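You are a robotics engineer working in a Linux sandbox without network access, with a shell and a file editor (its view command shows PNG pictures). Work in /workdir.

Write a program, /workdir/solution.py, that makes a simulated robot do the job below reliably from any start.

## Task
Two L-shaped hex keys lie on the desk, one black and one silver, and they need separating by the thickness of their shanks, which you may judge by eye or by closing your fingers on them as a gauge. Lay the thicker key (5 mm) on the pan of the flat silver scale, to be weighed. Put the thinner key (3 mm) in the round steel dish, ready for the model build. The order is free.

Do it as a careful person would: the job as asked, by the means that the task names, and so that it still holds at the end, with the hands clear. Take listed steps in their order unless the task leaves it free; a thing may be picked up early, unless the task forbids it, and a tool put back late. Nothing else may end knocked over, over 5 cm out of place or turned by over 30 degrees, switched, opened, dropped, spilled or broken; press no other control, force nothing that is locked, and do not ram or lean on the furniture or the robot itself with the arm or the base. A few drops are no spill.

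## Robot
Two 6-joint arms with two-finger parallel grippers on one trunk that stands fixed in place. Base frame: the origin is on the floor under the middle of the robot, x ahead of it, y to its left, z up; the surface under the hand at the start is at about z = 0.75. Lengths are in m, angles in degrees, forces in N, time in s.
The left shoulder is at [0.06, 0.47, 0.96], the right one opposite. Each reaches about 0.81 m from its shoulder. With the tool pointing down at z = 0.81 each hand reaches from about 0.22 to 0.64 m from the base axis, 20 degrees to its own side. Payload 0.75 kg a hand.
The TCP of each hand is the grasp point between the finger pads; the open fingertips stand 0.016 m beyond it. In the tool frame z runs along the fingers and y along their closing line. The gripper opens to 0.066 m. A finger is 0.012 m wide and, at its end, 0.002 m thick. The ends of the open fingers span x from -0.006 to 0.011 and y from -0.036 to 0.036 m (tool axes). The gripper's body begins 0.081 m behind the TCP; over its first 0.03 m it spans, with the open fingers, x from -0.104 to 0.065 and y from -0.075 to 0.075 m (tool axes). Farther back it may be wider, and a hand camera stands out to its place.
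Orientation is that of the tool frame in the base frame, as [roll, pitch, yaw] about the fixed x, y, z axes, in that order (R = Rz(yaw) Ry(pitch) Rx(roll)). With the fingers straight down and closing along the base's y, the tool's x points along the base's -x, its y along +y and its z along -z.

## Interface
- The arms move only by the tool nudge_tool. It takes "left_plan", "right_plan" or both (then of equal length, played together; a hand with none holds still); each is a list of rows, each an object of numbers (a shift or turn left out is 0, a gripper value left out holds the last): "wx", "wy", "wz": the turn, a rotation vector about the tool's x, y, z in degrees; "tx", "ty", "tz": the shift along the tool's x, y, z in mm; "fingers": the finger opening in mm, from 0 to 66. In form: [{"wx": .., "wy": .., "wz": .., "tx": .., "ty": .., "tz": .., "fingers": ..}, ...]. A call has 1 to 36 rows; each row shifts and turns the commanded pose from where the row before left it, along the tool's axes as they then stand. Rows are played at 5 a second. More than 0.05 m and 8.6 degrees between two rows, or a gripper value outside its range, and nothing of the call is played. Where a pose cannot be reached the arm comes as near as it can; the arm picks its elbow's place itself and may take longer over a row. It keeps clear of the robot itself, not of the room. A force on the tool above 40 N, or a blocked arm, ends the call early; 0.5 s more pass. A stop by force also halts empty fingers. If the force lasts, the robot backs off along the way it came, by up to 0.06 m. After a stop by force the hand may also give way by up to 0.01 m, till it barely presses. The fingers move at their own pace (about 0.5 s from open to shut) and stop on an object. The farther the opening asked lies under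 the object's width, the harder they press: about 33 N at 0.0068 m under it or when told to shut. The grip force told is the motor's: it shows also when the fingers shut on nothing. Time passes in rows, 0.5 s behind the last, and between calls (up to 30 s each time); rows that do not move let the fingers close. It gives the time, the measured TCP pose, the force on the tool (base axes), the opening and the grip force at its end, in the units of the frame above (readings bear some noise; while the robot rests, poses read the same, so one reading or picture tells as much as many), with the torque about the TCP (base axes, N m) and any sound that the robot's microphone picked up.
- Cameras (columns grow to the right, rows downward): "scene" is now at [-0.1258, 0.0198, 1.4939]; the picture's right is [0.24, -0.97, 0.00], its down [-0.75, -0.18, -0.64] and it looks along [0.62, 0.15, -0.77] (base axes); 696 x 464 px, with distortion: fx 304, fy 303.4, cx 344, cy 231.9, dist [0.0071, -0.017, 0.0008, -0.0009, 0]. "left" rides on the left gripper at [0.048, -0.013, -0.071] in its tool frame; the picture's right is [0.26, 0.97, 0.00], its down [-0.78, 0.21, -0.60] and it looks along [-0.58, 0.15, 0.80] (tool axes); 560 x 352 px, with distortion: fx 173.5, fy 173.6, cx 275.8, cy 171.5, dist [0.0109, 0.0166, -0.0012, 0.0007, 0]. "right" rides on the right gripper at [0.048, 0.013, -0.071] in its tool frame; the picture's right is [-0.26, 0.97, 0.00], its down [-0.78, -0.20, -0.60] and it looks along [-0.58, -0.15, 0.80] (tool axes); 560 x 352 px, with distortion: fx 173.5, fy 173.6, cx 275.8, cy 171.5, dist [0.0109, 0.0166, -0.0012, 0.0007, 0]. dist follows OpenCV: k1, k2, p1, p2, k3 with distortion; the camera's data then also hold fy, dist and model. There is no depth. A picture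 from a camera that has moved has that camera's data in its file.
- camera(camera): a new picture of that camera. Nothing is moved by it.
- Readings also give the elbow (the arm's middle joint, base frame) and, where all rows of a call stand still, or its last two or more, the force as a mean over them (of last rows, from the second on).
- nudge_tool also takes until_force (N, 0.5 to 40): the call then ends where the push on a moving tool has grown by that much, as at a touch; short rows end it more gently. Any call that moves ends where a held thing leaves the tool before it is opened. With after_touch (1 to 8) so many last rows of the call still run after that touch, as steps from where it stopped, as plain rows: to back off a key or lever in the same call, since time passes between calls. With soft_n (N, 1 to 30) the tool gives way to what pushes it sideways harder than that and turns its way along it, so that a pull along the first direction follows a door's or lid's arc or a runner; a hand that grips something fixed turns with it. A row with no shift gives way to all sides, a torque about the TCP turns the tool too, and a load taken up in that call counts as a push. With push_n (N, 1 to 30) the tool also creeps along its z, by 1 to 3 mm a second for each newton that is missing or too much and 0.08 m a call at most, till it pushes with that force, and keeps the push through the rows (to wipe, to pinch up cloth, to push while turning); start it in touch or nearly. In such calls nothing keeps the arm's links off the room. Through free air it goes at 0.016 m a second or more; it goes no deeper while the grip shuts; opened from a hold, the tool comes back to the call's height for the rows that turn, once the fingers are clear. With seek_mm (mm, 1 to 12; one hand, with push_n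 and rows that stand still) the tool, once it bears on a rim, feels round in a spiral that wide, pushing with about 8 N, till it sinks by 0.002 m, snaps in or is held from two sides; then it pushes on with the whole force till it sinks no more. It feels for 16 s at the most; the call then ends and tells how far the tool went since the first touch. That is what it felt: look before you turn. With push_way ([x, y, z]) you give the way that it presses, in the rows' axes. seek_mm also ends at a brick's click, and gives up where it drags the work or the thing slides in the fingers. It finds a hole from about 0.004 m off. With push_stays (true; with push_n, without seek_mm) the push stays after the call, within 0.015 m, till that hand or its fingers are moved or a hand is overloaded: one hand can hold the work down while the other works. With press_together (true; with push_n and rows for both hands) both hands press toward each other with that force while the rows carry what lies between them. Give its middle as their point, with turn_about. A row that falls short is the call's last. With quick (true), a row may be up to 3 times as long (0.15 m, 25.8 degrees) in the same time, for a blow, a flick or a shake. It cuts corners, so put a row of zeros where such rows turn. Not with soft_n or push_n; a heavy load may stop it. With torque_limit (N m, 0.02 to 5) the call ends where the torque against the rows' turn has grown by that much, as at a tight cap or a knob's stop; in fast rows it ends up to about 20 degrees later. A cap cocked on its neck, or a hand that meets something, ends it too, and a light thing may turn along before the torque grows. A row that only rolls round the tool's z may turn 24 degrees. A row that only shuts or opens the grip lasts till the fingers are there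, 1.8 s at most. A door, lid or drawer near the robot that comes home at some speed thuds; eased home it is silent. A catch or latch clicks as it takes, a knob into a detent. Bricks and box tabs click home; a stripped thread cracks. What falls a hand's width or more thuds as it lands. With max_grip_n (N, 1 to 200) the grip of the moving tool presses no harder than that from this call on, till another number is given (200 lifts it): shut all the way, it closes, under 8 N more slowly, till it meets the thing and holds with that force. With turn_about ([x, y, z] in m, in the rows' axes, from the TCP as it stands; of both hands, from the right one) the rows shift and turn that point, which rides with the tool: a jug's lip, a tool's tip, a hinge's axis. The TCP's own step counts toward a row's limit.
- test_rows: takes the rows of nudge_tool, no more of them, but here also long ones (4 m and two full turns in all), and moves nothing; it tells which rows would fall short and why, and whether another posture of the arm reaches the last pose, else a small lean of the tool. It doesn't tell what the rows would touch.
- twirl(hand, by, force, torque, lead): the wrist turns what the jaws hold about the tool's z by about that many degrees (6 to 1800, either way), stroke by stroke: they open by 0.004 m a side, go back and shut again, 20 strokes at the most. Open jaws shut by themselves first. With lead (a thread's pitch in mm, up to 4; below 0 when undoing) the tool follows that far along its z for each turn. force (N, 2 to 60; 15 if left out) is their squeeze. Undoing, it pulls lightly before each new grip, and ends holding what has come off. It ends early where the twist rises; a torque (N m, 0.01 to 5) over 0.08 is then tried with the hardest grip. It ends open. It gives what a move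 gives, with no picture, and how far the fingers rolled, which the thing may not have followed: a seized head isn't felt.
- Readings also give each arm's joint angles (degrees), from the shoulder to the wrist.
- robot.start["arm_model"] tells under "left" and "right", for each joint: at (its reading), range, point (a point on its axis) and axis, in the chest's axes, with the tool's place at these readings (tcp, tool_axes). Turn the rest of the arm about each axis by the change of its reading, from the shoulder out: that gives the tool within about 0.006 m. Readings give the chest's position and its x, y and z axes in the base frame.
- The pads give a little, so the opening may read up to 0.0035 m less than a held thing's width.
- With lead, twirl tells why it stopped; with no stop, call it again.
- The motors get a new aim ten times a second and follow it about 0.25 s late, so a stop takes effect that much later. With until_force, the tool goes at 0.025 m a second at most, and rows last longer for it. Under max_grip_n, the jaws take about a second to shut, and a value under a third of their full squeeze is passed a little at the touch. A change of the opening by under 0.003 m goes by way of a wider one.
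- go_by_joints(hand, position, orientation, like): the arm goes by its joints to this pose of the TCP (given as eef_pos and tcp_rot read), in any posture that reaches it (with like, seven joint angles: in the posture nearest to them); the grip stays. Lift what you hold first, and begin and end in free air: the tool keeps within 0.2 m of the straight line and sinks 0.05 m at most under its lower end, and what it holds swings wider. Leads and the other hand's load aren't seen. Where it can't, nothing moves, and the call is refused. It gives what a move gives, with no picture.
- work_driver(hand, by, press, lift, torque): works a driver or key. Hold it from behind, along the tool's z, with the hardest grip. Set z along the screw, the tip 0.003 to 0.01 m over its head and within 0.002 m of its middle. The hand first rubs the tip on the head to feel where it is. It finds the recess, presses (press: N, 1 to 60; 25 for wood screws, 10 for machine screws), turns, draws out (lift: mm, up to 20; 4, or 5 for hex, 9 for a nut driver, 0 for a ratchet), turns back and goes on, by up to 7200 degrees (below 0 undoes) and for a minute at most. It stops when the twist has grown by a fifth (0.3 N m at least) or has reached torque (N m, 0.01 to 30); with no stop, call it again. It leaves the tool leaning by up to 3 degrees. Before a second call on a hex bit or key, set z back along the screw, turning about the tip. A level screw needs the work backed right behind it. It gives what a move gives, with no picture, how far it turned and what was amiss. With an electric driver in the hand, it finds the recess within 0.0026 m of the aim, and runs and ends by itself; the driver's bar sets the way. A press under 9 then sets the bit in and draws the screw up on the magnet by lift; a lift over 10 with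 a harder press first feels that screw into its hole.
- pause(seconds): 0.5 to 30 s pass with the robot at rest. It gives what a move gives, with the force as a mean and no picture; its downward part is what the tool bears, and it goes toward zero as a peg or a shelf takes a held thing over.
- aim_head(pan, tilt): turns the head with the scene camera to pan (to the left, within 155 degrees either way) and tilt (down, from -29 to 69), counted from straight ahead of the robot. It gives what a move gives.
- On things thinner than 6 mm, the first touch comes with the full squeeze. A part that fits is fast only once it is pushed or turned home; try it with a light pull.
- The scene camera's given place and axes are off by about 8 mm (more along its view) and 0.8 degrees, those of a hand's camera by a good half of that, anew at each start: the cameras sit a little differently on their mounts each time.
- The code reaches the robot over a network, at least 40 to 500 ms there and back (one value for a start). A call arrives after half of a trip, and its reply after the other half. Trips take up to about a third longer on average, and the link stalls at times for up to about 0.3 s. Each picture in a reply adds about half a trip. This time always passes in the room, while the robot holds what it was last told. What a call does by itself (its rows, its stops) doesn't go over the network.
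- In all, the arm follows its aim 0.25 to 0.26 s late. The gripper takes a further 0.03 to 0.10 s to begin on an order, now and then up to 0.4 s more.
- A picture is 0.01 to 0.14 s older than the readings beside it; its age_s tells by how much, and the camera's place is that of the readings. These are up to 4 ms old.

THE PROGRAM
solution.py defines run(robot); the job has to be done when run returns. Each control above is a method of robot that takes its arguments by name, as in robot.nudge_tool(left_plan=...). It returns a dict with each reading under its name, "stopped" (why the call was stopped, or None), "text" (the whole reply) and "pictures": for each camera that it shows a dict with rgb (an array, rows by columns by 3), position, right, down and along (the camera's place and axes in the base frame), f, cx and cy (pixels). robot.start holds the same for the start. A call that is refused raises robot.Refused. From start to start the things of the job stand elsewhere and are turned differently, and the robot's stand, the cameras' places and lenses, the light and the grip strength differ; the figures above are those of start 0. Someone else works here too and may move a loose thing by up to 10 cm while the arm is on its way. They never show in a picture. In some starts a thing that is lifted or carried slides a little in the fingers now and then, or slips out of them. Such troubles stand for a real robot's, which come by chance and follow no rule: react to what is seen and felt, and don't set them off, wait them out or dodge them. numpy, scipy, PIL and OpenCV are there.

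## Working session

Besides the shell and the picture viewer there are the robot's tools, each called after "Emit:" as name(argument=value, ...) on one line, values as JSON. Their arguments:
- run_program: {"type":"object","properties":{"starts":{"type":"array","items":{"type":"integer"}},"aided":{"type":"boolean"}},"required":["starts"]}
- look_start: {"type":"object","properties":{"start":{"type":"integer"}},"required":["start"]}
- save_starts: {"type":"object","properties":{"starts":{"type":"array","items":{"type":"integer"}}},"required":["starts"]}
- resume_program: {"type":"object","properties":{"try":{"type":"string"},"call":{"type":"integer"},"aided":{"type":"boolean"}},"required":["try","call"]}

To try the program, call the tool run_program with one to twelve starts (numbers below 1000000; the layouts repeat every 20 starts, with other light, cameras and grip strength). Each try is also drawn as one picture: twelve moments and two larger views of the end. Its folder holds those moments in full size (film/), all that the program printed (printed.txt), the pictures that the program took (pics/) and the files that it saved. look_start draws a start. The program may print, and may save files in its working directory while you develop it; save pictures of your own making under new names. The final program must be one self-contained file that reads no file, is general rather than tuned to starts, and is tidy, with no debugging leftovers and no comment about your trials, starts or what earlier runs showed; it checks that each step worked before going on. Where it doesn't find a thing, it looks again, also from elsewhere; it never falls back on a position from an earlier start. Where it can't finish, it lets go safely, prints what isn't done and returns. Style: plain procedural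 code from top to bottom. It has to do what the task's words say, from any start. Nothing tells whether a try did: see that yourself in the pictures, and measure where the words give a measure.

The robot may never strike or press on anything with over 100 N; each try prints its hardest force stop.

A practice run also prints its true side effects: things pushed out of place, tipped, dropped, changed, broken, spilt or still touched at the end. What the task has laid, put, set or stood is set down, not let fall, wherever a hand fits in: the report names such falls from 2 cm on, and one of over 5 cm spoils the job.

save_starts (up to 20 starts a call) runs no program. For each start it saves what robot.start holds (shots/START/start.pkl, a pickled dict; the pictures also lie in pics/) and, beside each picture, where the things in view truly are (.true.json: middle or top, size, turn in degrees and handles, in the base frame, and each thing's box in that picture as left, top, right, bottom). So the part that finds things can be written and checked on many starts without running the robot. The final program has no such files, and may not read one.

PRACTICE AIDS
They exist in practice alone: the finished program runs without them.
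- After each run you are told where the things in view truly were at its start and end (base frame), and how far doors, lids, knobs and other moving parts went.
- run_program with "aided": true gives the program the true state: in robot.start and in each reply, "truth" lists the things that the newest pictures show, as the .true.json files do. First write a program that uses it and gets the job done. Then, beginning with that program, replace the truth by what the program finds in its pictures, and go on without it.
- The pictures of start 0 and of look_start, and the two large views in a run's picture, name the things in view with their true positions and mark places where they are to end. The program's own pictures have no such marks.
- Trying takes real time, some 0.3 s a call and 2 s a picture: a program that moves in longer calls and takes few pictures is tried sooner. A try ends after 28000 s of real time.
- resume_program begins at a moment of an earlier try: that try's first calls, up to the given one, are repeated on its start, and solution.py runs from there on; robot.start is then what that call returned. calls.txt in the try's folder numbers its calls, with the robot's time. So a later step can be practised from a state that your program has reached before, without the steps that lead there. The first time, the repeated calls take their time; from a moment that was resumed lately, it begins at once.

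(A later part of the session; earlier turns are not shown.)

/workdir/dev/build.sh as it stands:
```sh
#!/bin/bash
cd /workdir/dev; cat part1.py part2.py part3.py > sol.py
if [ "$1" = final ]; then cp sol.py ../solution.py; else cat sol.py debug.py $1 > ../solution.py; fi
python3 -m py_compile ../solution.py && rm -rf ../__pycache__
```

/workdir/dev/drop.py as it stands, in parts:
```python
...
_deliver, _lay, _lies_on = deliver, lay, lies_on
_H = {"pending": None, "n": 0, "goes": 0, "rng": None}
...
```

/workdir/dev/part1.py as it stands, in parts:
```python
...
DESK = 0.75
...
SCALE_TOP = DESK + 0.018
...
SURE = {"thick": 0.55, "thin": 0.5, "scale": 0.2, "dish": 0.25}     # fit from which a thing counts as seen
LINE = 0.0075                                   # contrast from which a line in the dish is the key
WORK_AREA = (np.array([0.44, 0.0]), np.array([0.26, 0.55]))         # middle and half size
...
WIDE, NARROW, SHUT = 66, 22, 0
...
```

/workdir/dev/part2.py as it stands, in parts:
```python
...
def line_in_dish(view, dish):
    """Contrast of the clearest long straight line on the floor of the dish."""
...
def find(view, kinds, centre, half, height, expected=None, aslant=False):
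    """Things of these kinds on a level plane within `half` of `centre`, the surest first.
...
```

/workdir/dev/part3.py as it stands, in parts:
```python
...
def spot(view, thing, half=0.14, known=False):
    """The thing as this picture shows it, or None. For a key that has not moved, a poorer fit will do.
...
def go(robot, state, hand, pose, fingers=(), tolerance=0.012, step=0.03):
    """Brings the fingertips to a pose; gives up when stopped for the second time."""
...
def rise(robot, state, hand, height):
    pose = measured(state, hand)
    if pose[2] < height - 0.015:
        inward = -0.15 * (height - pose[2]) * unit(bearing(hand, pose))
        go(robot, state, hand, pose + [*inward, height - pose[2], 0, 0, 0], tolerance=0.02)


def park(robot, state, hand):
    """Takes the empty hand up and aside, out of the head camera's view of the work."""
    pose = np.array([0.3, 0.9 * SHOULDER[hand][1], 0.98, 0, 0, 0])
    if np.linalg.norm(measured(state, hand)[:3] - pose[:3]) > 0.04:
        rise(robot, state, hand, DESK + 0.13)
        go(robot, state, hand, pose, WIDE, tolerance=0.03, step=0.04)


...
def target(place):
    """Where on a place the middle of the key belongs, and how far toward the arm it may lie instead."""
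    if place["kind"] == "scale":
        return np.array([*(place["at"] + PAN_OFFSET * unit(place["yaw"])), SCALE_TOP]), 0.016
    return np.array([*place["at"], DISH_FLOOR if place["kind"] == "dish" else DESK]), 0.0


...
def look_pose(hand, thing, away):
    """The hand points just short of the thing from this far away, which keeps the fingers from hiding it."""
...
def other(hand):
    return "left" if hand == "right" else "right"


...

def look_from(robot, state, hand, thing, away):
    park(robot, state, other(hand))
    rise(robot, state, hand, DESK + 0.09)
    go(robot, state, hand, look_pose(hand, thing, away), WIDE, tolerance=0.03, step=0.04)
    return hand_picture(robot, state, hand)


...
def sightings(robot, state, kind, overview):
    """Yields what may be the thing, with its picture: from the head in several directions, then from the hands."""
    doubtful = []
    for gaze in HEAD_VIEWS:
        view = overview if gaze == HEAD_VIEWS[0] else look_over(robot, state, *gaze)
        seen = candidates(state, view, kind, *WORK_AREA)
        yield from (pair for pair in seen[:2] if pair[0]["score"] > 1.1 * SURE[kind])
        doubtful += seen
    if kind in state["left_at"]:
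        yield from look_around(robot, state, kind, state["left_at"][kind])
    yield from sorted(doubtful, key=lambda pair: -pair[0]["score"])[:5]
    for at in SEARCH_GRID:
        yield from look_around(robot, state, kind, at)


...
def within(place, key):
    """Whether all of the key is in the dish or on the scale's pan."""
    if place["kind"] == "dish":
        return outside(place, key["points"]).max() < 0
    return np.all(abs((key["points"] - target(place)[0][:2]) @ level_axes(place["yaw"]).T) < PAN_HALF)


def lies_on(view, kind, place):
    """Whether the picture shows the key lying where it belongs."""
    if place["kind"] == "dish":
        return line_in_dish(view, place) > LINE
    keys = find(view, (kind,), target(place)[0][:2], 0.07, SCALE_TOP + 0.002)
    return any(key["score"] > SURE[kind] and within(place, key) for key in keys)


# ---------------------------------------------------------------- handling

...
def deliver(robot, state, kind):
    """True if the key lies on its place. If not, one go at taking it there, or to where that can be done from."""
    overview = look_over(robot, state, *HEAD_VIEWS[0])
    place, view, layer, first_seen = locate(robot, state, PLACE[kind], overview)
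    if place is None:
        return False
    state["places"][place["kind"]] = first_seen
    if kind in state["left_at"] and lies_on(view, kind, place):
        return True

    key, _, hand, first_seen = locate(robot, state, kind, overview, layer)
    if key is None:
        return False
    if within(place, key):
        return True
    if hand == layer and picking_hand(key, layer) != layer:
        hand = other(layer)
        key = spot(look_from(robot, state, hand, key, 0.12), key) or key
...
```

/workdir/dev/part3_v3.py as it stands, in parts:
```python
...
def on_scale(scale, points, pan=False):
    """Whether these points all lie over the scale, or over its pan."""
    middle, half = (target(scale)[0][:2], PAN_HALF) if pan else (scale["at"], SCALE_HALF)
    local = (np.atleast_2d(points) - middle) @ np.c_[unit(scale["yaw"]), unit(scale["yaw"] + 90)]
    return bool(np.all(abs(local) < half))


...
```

View /workdir/dev/m.png

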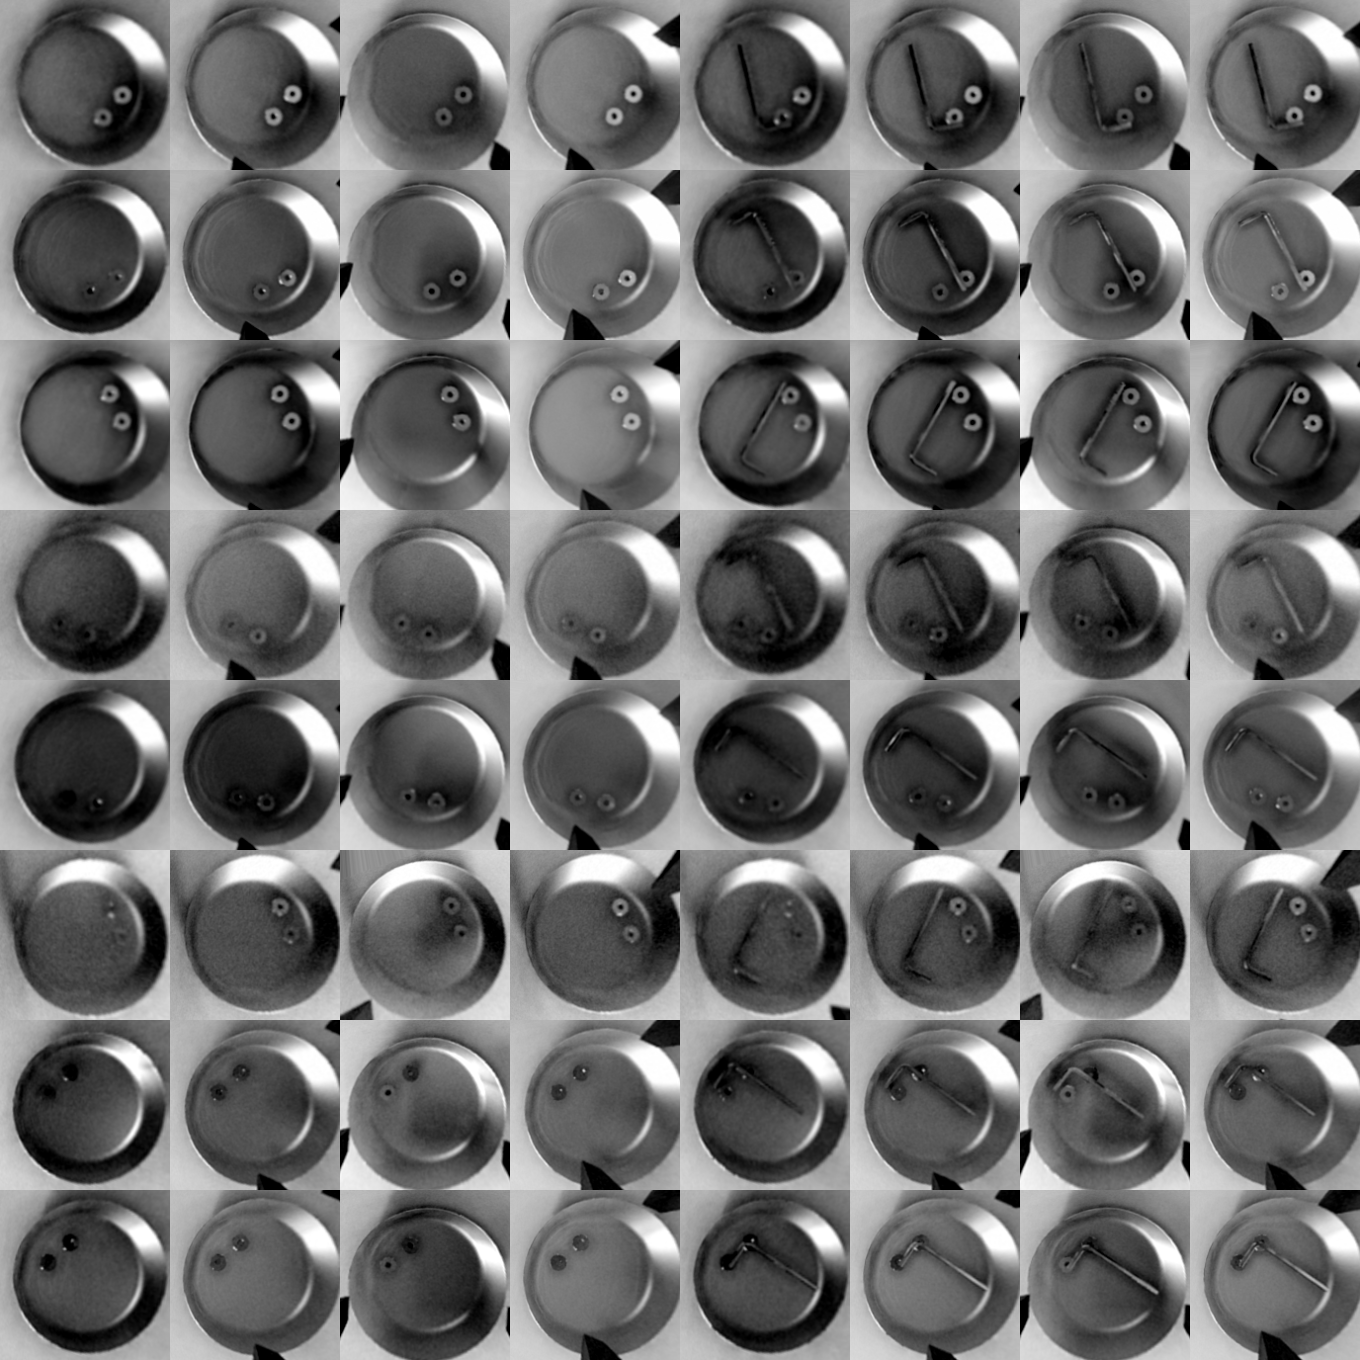

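```bash
cd /workdir/dev; for i in 1 2 3; do cp part$i.py part${i}_v7.py; done
python3 - <<'E'
s=open('part3.py').read()
s=s.replace('''def look_from(robot, state, hand, thing, away):
    park(robot, state, other(hand))
    rise(robot, state, hand, DESK + 0.09)
    go(robot, state, hand, look_pose(hand, thing, away), WIDE, tolerance=0.03, step=0.04)
''','''def look_from(robot, state, hand, thing, away, turn=0):
    park(robot, state, other(hand))
    rise(robot, state, hand, DESK + min(away, 0.09))
    pose = look_pose(hand, thing, away) + [0, 0, 0, turn, 0, 0]
    go(robot, state, hand, pose, WIDE, tolerance=min(away / 4, 0.03), step=0.04)
''')
old=s[s.index('def lies_on('):s.index('# ---------------------------------------------------------------- handling')]
new='''def on_scale(view, kind, scale):
    """Whether the picture shows the key lying on the pan."""
    keys = find(view, (kind,), target(scale)[0][:2], 0.07, SCALE_TOP + 0.002)
    return any(key["score"] > SURE[kind] and within(scale, key) for key in keys)


def in_dish(robot, state, hand, dish):
    """Whether a key lies in the dish. Steel on steel is faint, so the hand looks from close by and two sides."""
    for turn in (0, 70):
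        view = look_from(robot, state, hand, dish, 0.05, turn)
        if line_in_dish(view, spot(view, dish, 0.03) or dish) > LINE:
            return True
    return False


'''
s=s.replace(old,new)
s=s.replace('''    if kind in state["left_at"] and lies_on(view, kind, place):
        return True
''','''    if kind in state["left_at"]:
        if on_scale(view, kind, place) if place["kind"] == "scale" else in_dish(robot, state, layer, place):
            return True
''')
open('part3.py','w').write(s)
s=open('part1.py').read()
s=s.replace('LINE = 0.0075  ','LINE = 0.0115  ')
open('part1.py','w').write(s)
s=open('debug.py').read()
s=s.replace('lies_on','on_scale in_dish')
open('debug.py','w').write(s)
E
grep -n "lies_on" *.py | grep -v _v; grep -n "^LINE" part1.py; cat drop.py drop_thin.py drop_thickdish.py; cat show.py
```

```text
drop.py:3:_deliver, _lay, _lies_on = deliver, lay, lies_on
drop.py:6:def lies_on(view, kind, place):
drop.py:7:    return False if _H["pending"] else _lies_on(view, kind, place)
drop_thickdish.py:3:_deliver, _lay, _lies_on = deliver, lay, lies_on
drop_thickdish.py:6:def lies_on(view, kind, place):
drop_thickdish.py:7:    return False if _H["pending"] else _lies_on(view, kind, place)
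drop_thin.py:3:_deliver, _lay, _lies_on = deliver, lay, lies_on
drop_thin.py:6:def lies_on(view, kind, place):
drop_thin.py:7:    return False if _H["pending"] else _lies_on(view, kind, place)
sol.py:769:def lies_on(view, kind, place):
sol.py:929:    if kind in state["left_at"] and lies_on(view, kind, place):
t_loose.py:7:    if n in want and args[0][0] in THICKNESS and ctx!='lies_on':
t_true.py:6:    if args[0][0] in THICKNESS and snap['truth'] and ctx!='lies_on':
30:LINE = 0.0115                                   # contrast from which a line in the dish is the key

# ---- development harness: leaves a key in awkward places, then lets the program deal with it
_deliver, _lay, _lies_on = deliver, lay, lies_on
_H = {"pending": None, "n": 0, "goes": 0, "rng": None}
_KIND, _AT, _COUNT = "thick", "scale", 6
def lies_on(view, kind, place):
    return False if _H["pending"] else _lies_on(view, kind, place)
def lay(robot, state, hand, key, grip, height, place):
    if not _H["pending"] or place["kind"] == "desk":
        return _lay(robot, state, hand, key, grip, height, place)
    rng, edge = _H["rng"], state["places"][_AT]
    for _ in range(500):
        out = rng.uniform(0.0, 0.02) * (0.6 if _KIND == "thin" else 1) * (1 if _AT == "scale" else rng.choice([1, -1]))
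        at = edge["at"] + rng.uniform(-0.16, 0.16, (4000, 2))
        at = at[np.argmin(abs(outside(edge, at) - out) + (at[:, 0] > edge["at"][0] + 0.02))]
        heading = bearing(hand, at) + rng.uniform(-110, 110)
        if rng.random() < 0.4 and _AT == "scale":
            heading = edge["yaw"] + 90 * round((heading - edge["yaw"]) / 90) + rng.uniform(-12, 12)
        pose = np.r_[at, DESK, heading, 0, 0]
        if strain(hand, pose[None])[0] < 1.5: break
    if carry(robot, state, hand, pose, height):
        command(robot, state, hand, [], 20, rest=3)
    print(f"HARNESS drop {_H['n']} at {(at*1000).round()} out {out*1000:.0f} heading {heading:.0f} t={state['reading']['time_s']}")
    _H["pending"], _H["goes"] = None, 0
    return False
def run(robot):
    state = {"reading": robot.start, "places": {}, "left_at": {}, "tried": [], "head_offset": np.zeros(2)}
    state["aim"] = {hand: measured(state, hand) for hand in SHOULDER}
    state["lags"] = {hand: {"up": 1.6, "down": -0.4} for hand in SHOULDER}
    state["mount"] = {hand: (np.zeros(3), 0.3) for hand in SHOULDER}
    _H["rng"] = np.random.default_rng(int(1e5 * abs(robot.start["left_eef_pos"][0] + robot.start["right_eef_pos"][2])))
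    try:
        if _AT == "dish":
            state["places"]["dish"] = locate(robot, state, "dish", look_over(robot, state, *HEAD_VIEWS[0]))[3]
        for _H["n"] in range(_COUNT):
            _H["pending"] = True
            for _ in range(6):
                if _H["pending"]: deliver(robot, state, _KIND)
            for goes in range(7):
                if deliver(robot, state, _KIND): break
            else:
                print("HARNESS stuck"); break
            print(f"HARNESS recovered in {goes} goes t={state['reading']['time_s']}")
    finally:
        _pk.dump(_LOG, open("log.pkl", "wb"))

# ---- development harness: leaves a key in awkward places, then lets the program deal with it
_deliver, _lay, _lies_on = deliver, lay, lies_on
_H = {"pending": None, "n": 0, "goes": 0, "rng": None}
_KIND, _AT, _COUNT = "thin", "dish", 5
def lies_on(view, kind, place):
    return False if _H["pending"] else _lies_on(view, kind, place)
def lay(robot, state, hand, key, grip, height, place):
    if not _H["pending"] or place["kind"] == "desk":
        return _lay(robot, state, hand, key, grip, height, place)
    rng, edge = _H["rng"], state["places"][_AT]
    for _ in range(500):
        out = rng.uniform(0.0, 0.03) * (0.6 if _KIND == "thin" else 1) * (1 if _AT == "scale" else rng.choice([1, -1]))
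        at = edge["at"] + rng.uniform(-0.16, 0.16, (4000, 2))
        at = at[np.argmin(abs(outside(edge, at) - out) + (at[:, 0] > edge["at"][0] + 0.02))]
        heading = bearing(hand, at) + rng.uniform(-110, 110)
        if rng.random() < 0.4 and _AT == "scale":
            heading = edge["yaw"] + 90 * round((heading - edge["yaw"]) / 90) + rng.uniform(-12, 12)
        pose = np.r_[at, DESK, heading, 0, 0]
        if strain(hand, pose[None])[0] < 1.5: break
    if carry(robot, state, hand, pose, height):
        command(robot, state, hand, [], 20, rest=3)
    print(f"HARNESS drop {_H['n']} at {(at*1000).round()} out {out*1000:.0f} heading {heading:.0f} t={state['reading']['time_s']}")
    _H["pending"], _H["goes"] = None, 0
    return False
def run(robot):
    state = {"reading": robot.start, "places": {}, "left_at": {}, "tried": [], "head_offset": np.zeros(2)}
    state["aim"] = {hand: measured(state, hand) for hand in SHOULDER}
    state["lags"] = {hand: {"up": 1.6, "down": -0.4} for hand in SHOULDER}
    state["mount"] = {hand: (np.zeros(3), 0.3) for hand in SHOULDER}
    _H["rng"] = np.random.default_rng(int(1e5 * abs(robot.start["left_eef_pos"][0] + robot.start["right_eef_pos"][2])))
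    try:
        if _AT == "dish":
            state["places"]["dish"] = locate(robot, state, "dish", look_over(robot, state, *HEAD_VIEWS[0]))[3]
        for _H["n"] in range(_COUNT):
            _H["pending"] = True
            for _ in range(6):
                if _H["pending"]: deliver(robot, state, _KIND)
            for goes in range(7):
                if deliver(robot, state, _KIND): break
            else:
                print("HARNESS stuck"); break
            print(f"HARNESS recovered in {goes} goes t={state['reading']['time_s']}")
    finally:
        _pk.dump(_LOG, open("log.pkl", "wb"))

# ---- development harness: leaves a key in awkward places, then lets the program deal with it
_deliver, _lay, _lies_on = deliver, lay, lies_on
_H = {"pending": None, "n": 0, "goes": 0, "rng": None}
_KIND, _AT, _COUNT = "thick", "dish", 4
def lies_on(view, kind, place):
    return False if _H["pending"] else _lies_on(view, kind, place)
def lay(robot, state, hand, key, grip, height, place):
    if not _H["pending"] or place["kind"] == "desk":
        return _lay(robot, state, hand, key, grip, height, place)
    rng, edge = _H["rng"], state["places"][_AT]
    for _ in range(500):
        out = rng.uniform(0.0, 0.035) * (0.6 if _KIND == "thin" else 1) * (1 if _AT == "scale" else rng.choice([1, -1]))
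        at = edge["at"] + rng.uniform(-0.16, 0.16, (4000, 2))
        at = at[np.argmin(abs(outside(edge, at) - out) + (at[:, 0] > edge["at"][0] + 0.02))]
        heading = bearing(hand, at) + rng.uniform(-110, 110)
        if rng.random() < 0.4 and _AT == "scale":
            heading = edge["yaw"] + 90 * round((heading - edge["yaw"]) / 90) + rng.uniform(-12, 12)
        pose = np.r_[at, DESK, heading, 0, 0]
        if strain(hand, pose[None])[0] < 1.5: break
    if carry(robot, state, hand, pose, height):
        command(robot, state, hand, [], 20, rest=3)
    print(f"HARNESS drop {_H['n']} at {(at*1000).round()} out {out*1000:.0f} heading {heading:.0f} t={state['reading']['time_s']}")
    _H["pending"], _H["goes"] = None, 0
    return False
def run(robot):
    state = {"reading": robot.start, "places": {}, "left_at": {}, "tried": [], "head_offset": np.zeros(2)}
    state["aim"] = {hand: measured(state, hand) for hand in SHOULDER}
    state["lags"] = {hand: {"up": 1.6, "down": -0.4} for hand in SHOULDER}
    state["mount"] = {hand: (np.zeros(3), 0.3) for hand in SHOULDER}
    _H["rng"] = np.random.default_rng(int(1e5 * abs(robot.start["left_eef_pos"][0] + robot.start["right_eef_pos"][2])))
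    try:
        if _AT == "dish":
            state["places"]["dish"] = locate(robot, state, "dish", look_over(robot, state, *HEAD_VIEWS[0]))[3]
        for _H["n"] in range(_COUNT):
            _H["pending"] = True
            for _ in range(6):
                if _H["pending"]: deliver(robot, state, _KIND)
            for goes in range(7):
                if deliver(robot, state, _KIND): break
            else:
                print("HARNESS stuck"); break
            print(f"HARNESS recovered in {goes} goes t={state['reading']['time_s']}")
    finally:
        _pk.dump(_LOG, open("log.pkl", "wb"))
import pickle,sys,glob,numpy as np,cv2
from sheet import sheet
np.set_printoptions(precision=1,suppress=True,linewidth=200)
def th(t): return f"{t['kind']} {t['score']:.2f} ({t['at'][0]*1000:.0f},{t['at'][1]*1000:.0f}) {t['yaw']:.0f}"
def show(run,verbose,t0=0,t1=1e9):
    log=pickle.load(open(f'/workdir/runs/{run}/log.pkl','rb')); ims=[]; stack=[]; zs=[]; cz=[]; goal=None; t=0
    K=np.array([1000,1000,1000,1,1,1])
    def P(*a):
        if t0<=t<=t1: print(*a)
    for e in log:
        if e[0]=='in':
            stack.append(e[1])
            if e[1]=='touch_down': zs=[]
            if e[1]=='carry': cz=[]
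            if e[1]=='go': goal=e[2][1]
            continue
        stack.pop(); _,name,args,out,s=e
        if s: t=s['t']
        ctx=[x for x in stack if x!='go'][-1] if [x for x in stack if x!='go'] else ''
        if name=='command':
            h=args[0]; F=s['reading'][h+'_wrist_force']; m=s['meas'][h]
            if 'touch_down' in stack: zs.append(f"{m[2]*1000:.1f}/{(m[2]-s['aim'][h][2])*1000:.0f}")
            if 'carry' in stack: cz.append(f"{m[2]*1000-750:.0f}")
            if (verbose>1 and 'touch_down' not in stack) or s['stopped'] or not out: P(f"   {ctx} {s['t']} {h} {m*K} miss {(m-goal)[:3]*1000 if 'go' in stack else ''} w {s['reading'][h+'_gripper_width']*1000:.1f} F{np.linalg.norm(F):.0f} lags {np.array(list(s['lags'][h].values()))} {(s['stopped'] or '')[:70]}")
        elif name=='touch_down': P(f'  touch {out*1000:.1f}:',' '.join(zs[-4:] if verbose<2 else zs),'F',s['reading'][args[0]+'_wrist_force'],'pose',s['meas'][args[0]]*K)
        elif name=='carry': P('  carry z',' '.join(cz),out,f"w={s['reading'][args[0]+'_gripper_width']*1000:.1f}")
        elif name in('head_picture','hand_picture'): ims.append(out['rgb'][...,::-1]); last=s; who=args[0] if name=='hand_picture' else None
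        elif name=='find':
            if verbose: P(f"  pic{len(ims)-1} {ctx}",'head' if not who else f"{who} {last['meas'][who][:4]*K[:4]}",'|',' ; '.join(th(t) for t in out[:2]))
        elif name=='with_hold':
            if out['score']>0.55 and (out['hold']!=(0,0.58) or out.get('at_edge')): P(f"  hold {th(out)} {out['hold']} height {out['height']*1000-750:.0f} edge {out.get('at_edge')}")
        elif name=='draw_out': P('  drawn to',s['meas'][args[0]]*K)
        elif name=='free_spot': P('free spot',out and out['at']*1000)
        elif name=='line_in_dish': P(f'  line {out:.4f}')
        elif name=='deliver': P('deliver',args[0],bool(out),f"t={s['t']}")
        elif name=='pick_up': P(' pick_up',args[0],out is not None,f"t={s['t']} w={s['reading'][args[0]+'_gripper_width']*1000:.1f}")
    return ims
if __name__=='__main__':
    ims=show(sys.argv[1],int(sys.argv[2]) if len(sys.argv)>2 else 1,*map(float,sys.argv[4:6]))
    if len(sys.argv)>3 and sys.argv[3]!='-': sheet([ims[int(i)] for i in sys.argv[3].split(',')],3)
    else: sheet([cv2.resize(i,(420,264),interpolation=cv2.INTER_AREA) for i in ims],4)
```

```bash
cd /workdir/dev; python3 - <<'E'
for f in ('drop.py','drop_thin.py','drop_thickdish.py'):
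    s=open(f).read()
    s=s.replace('_deliver, _lay, _lies_on = deliver, lay, lies_on','_deliver, _lay, _on_scale, _in_dish = deliver, lay, on_scale, in_dish')
    s=s.replace('''def lies_on(view, kind, place):
    return False if _H["pending"] else _lies_on(view, kind, place)
''','''def on_scale(*a):
    return False if _H["pending"] else _on_scale(*a)
def in_dish(*a):
    return False if _H["pending"] else _in_dish(*a)
''')
    open(f,'w').write(s)
E
./build.sh; tail -5 ../solution.py
```

```text
def run(robot):
    try:
        _run(robot)
    finally:
        _pk.dump(_LOG, open("log.pkl", "wb"))
```

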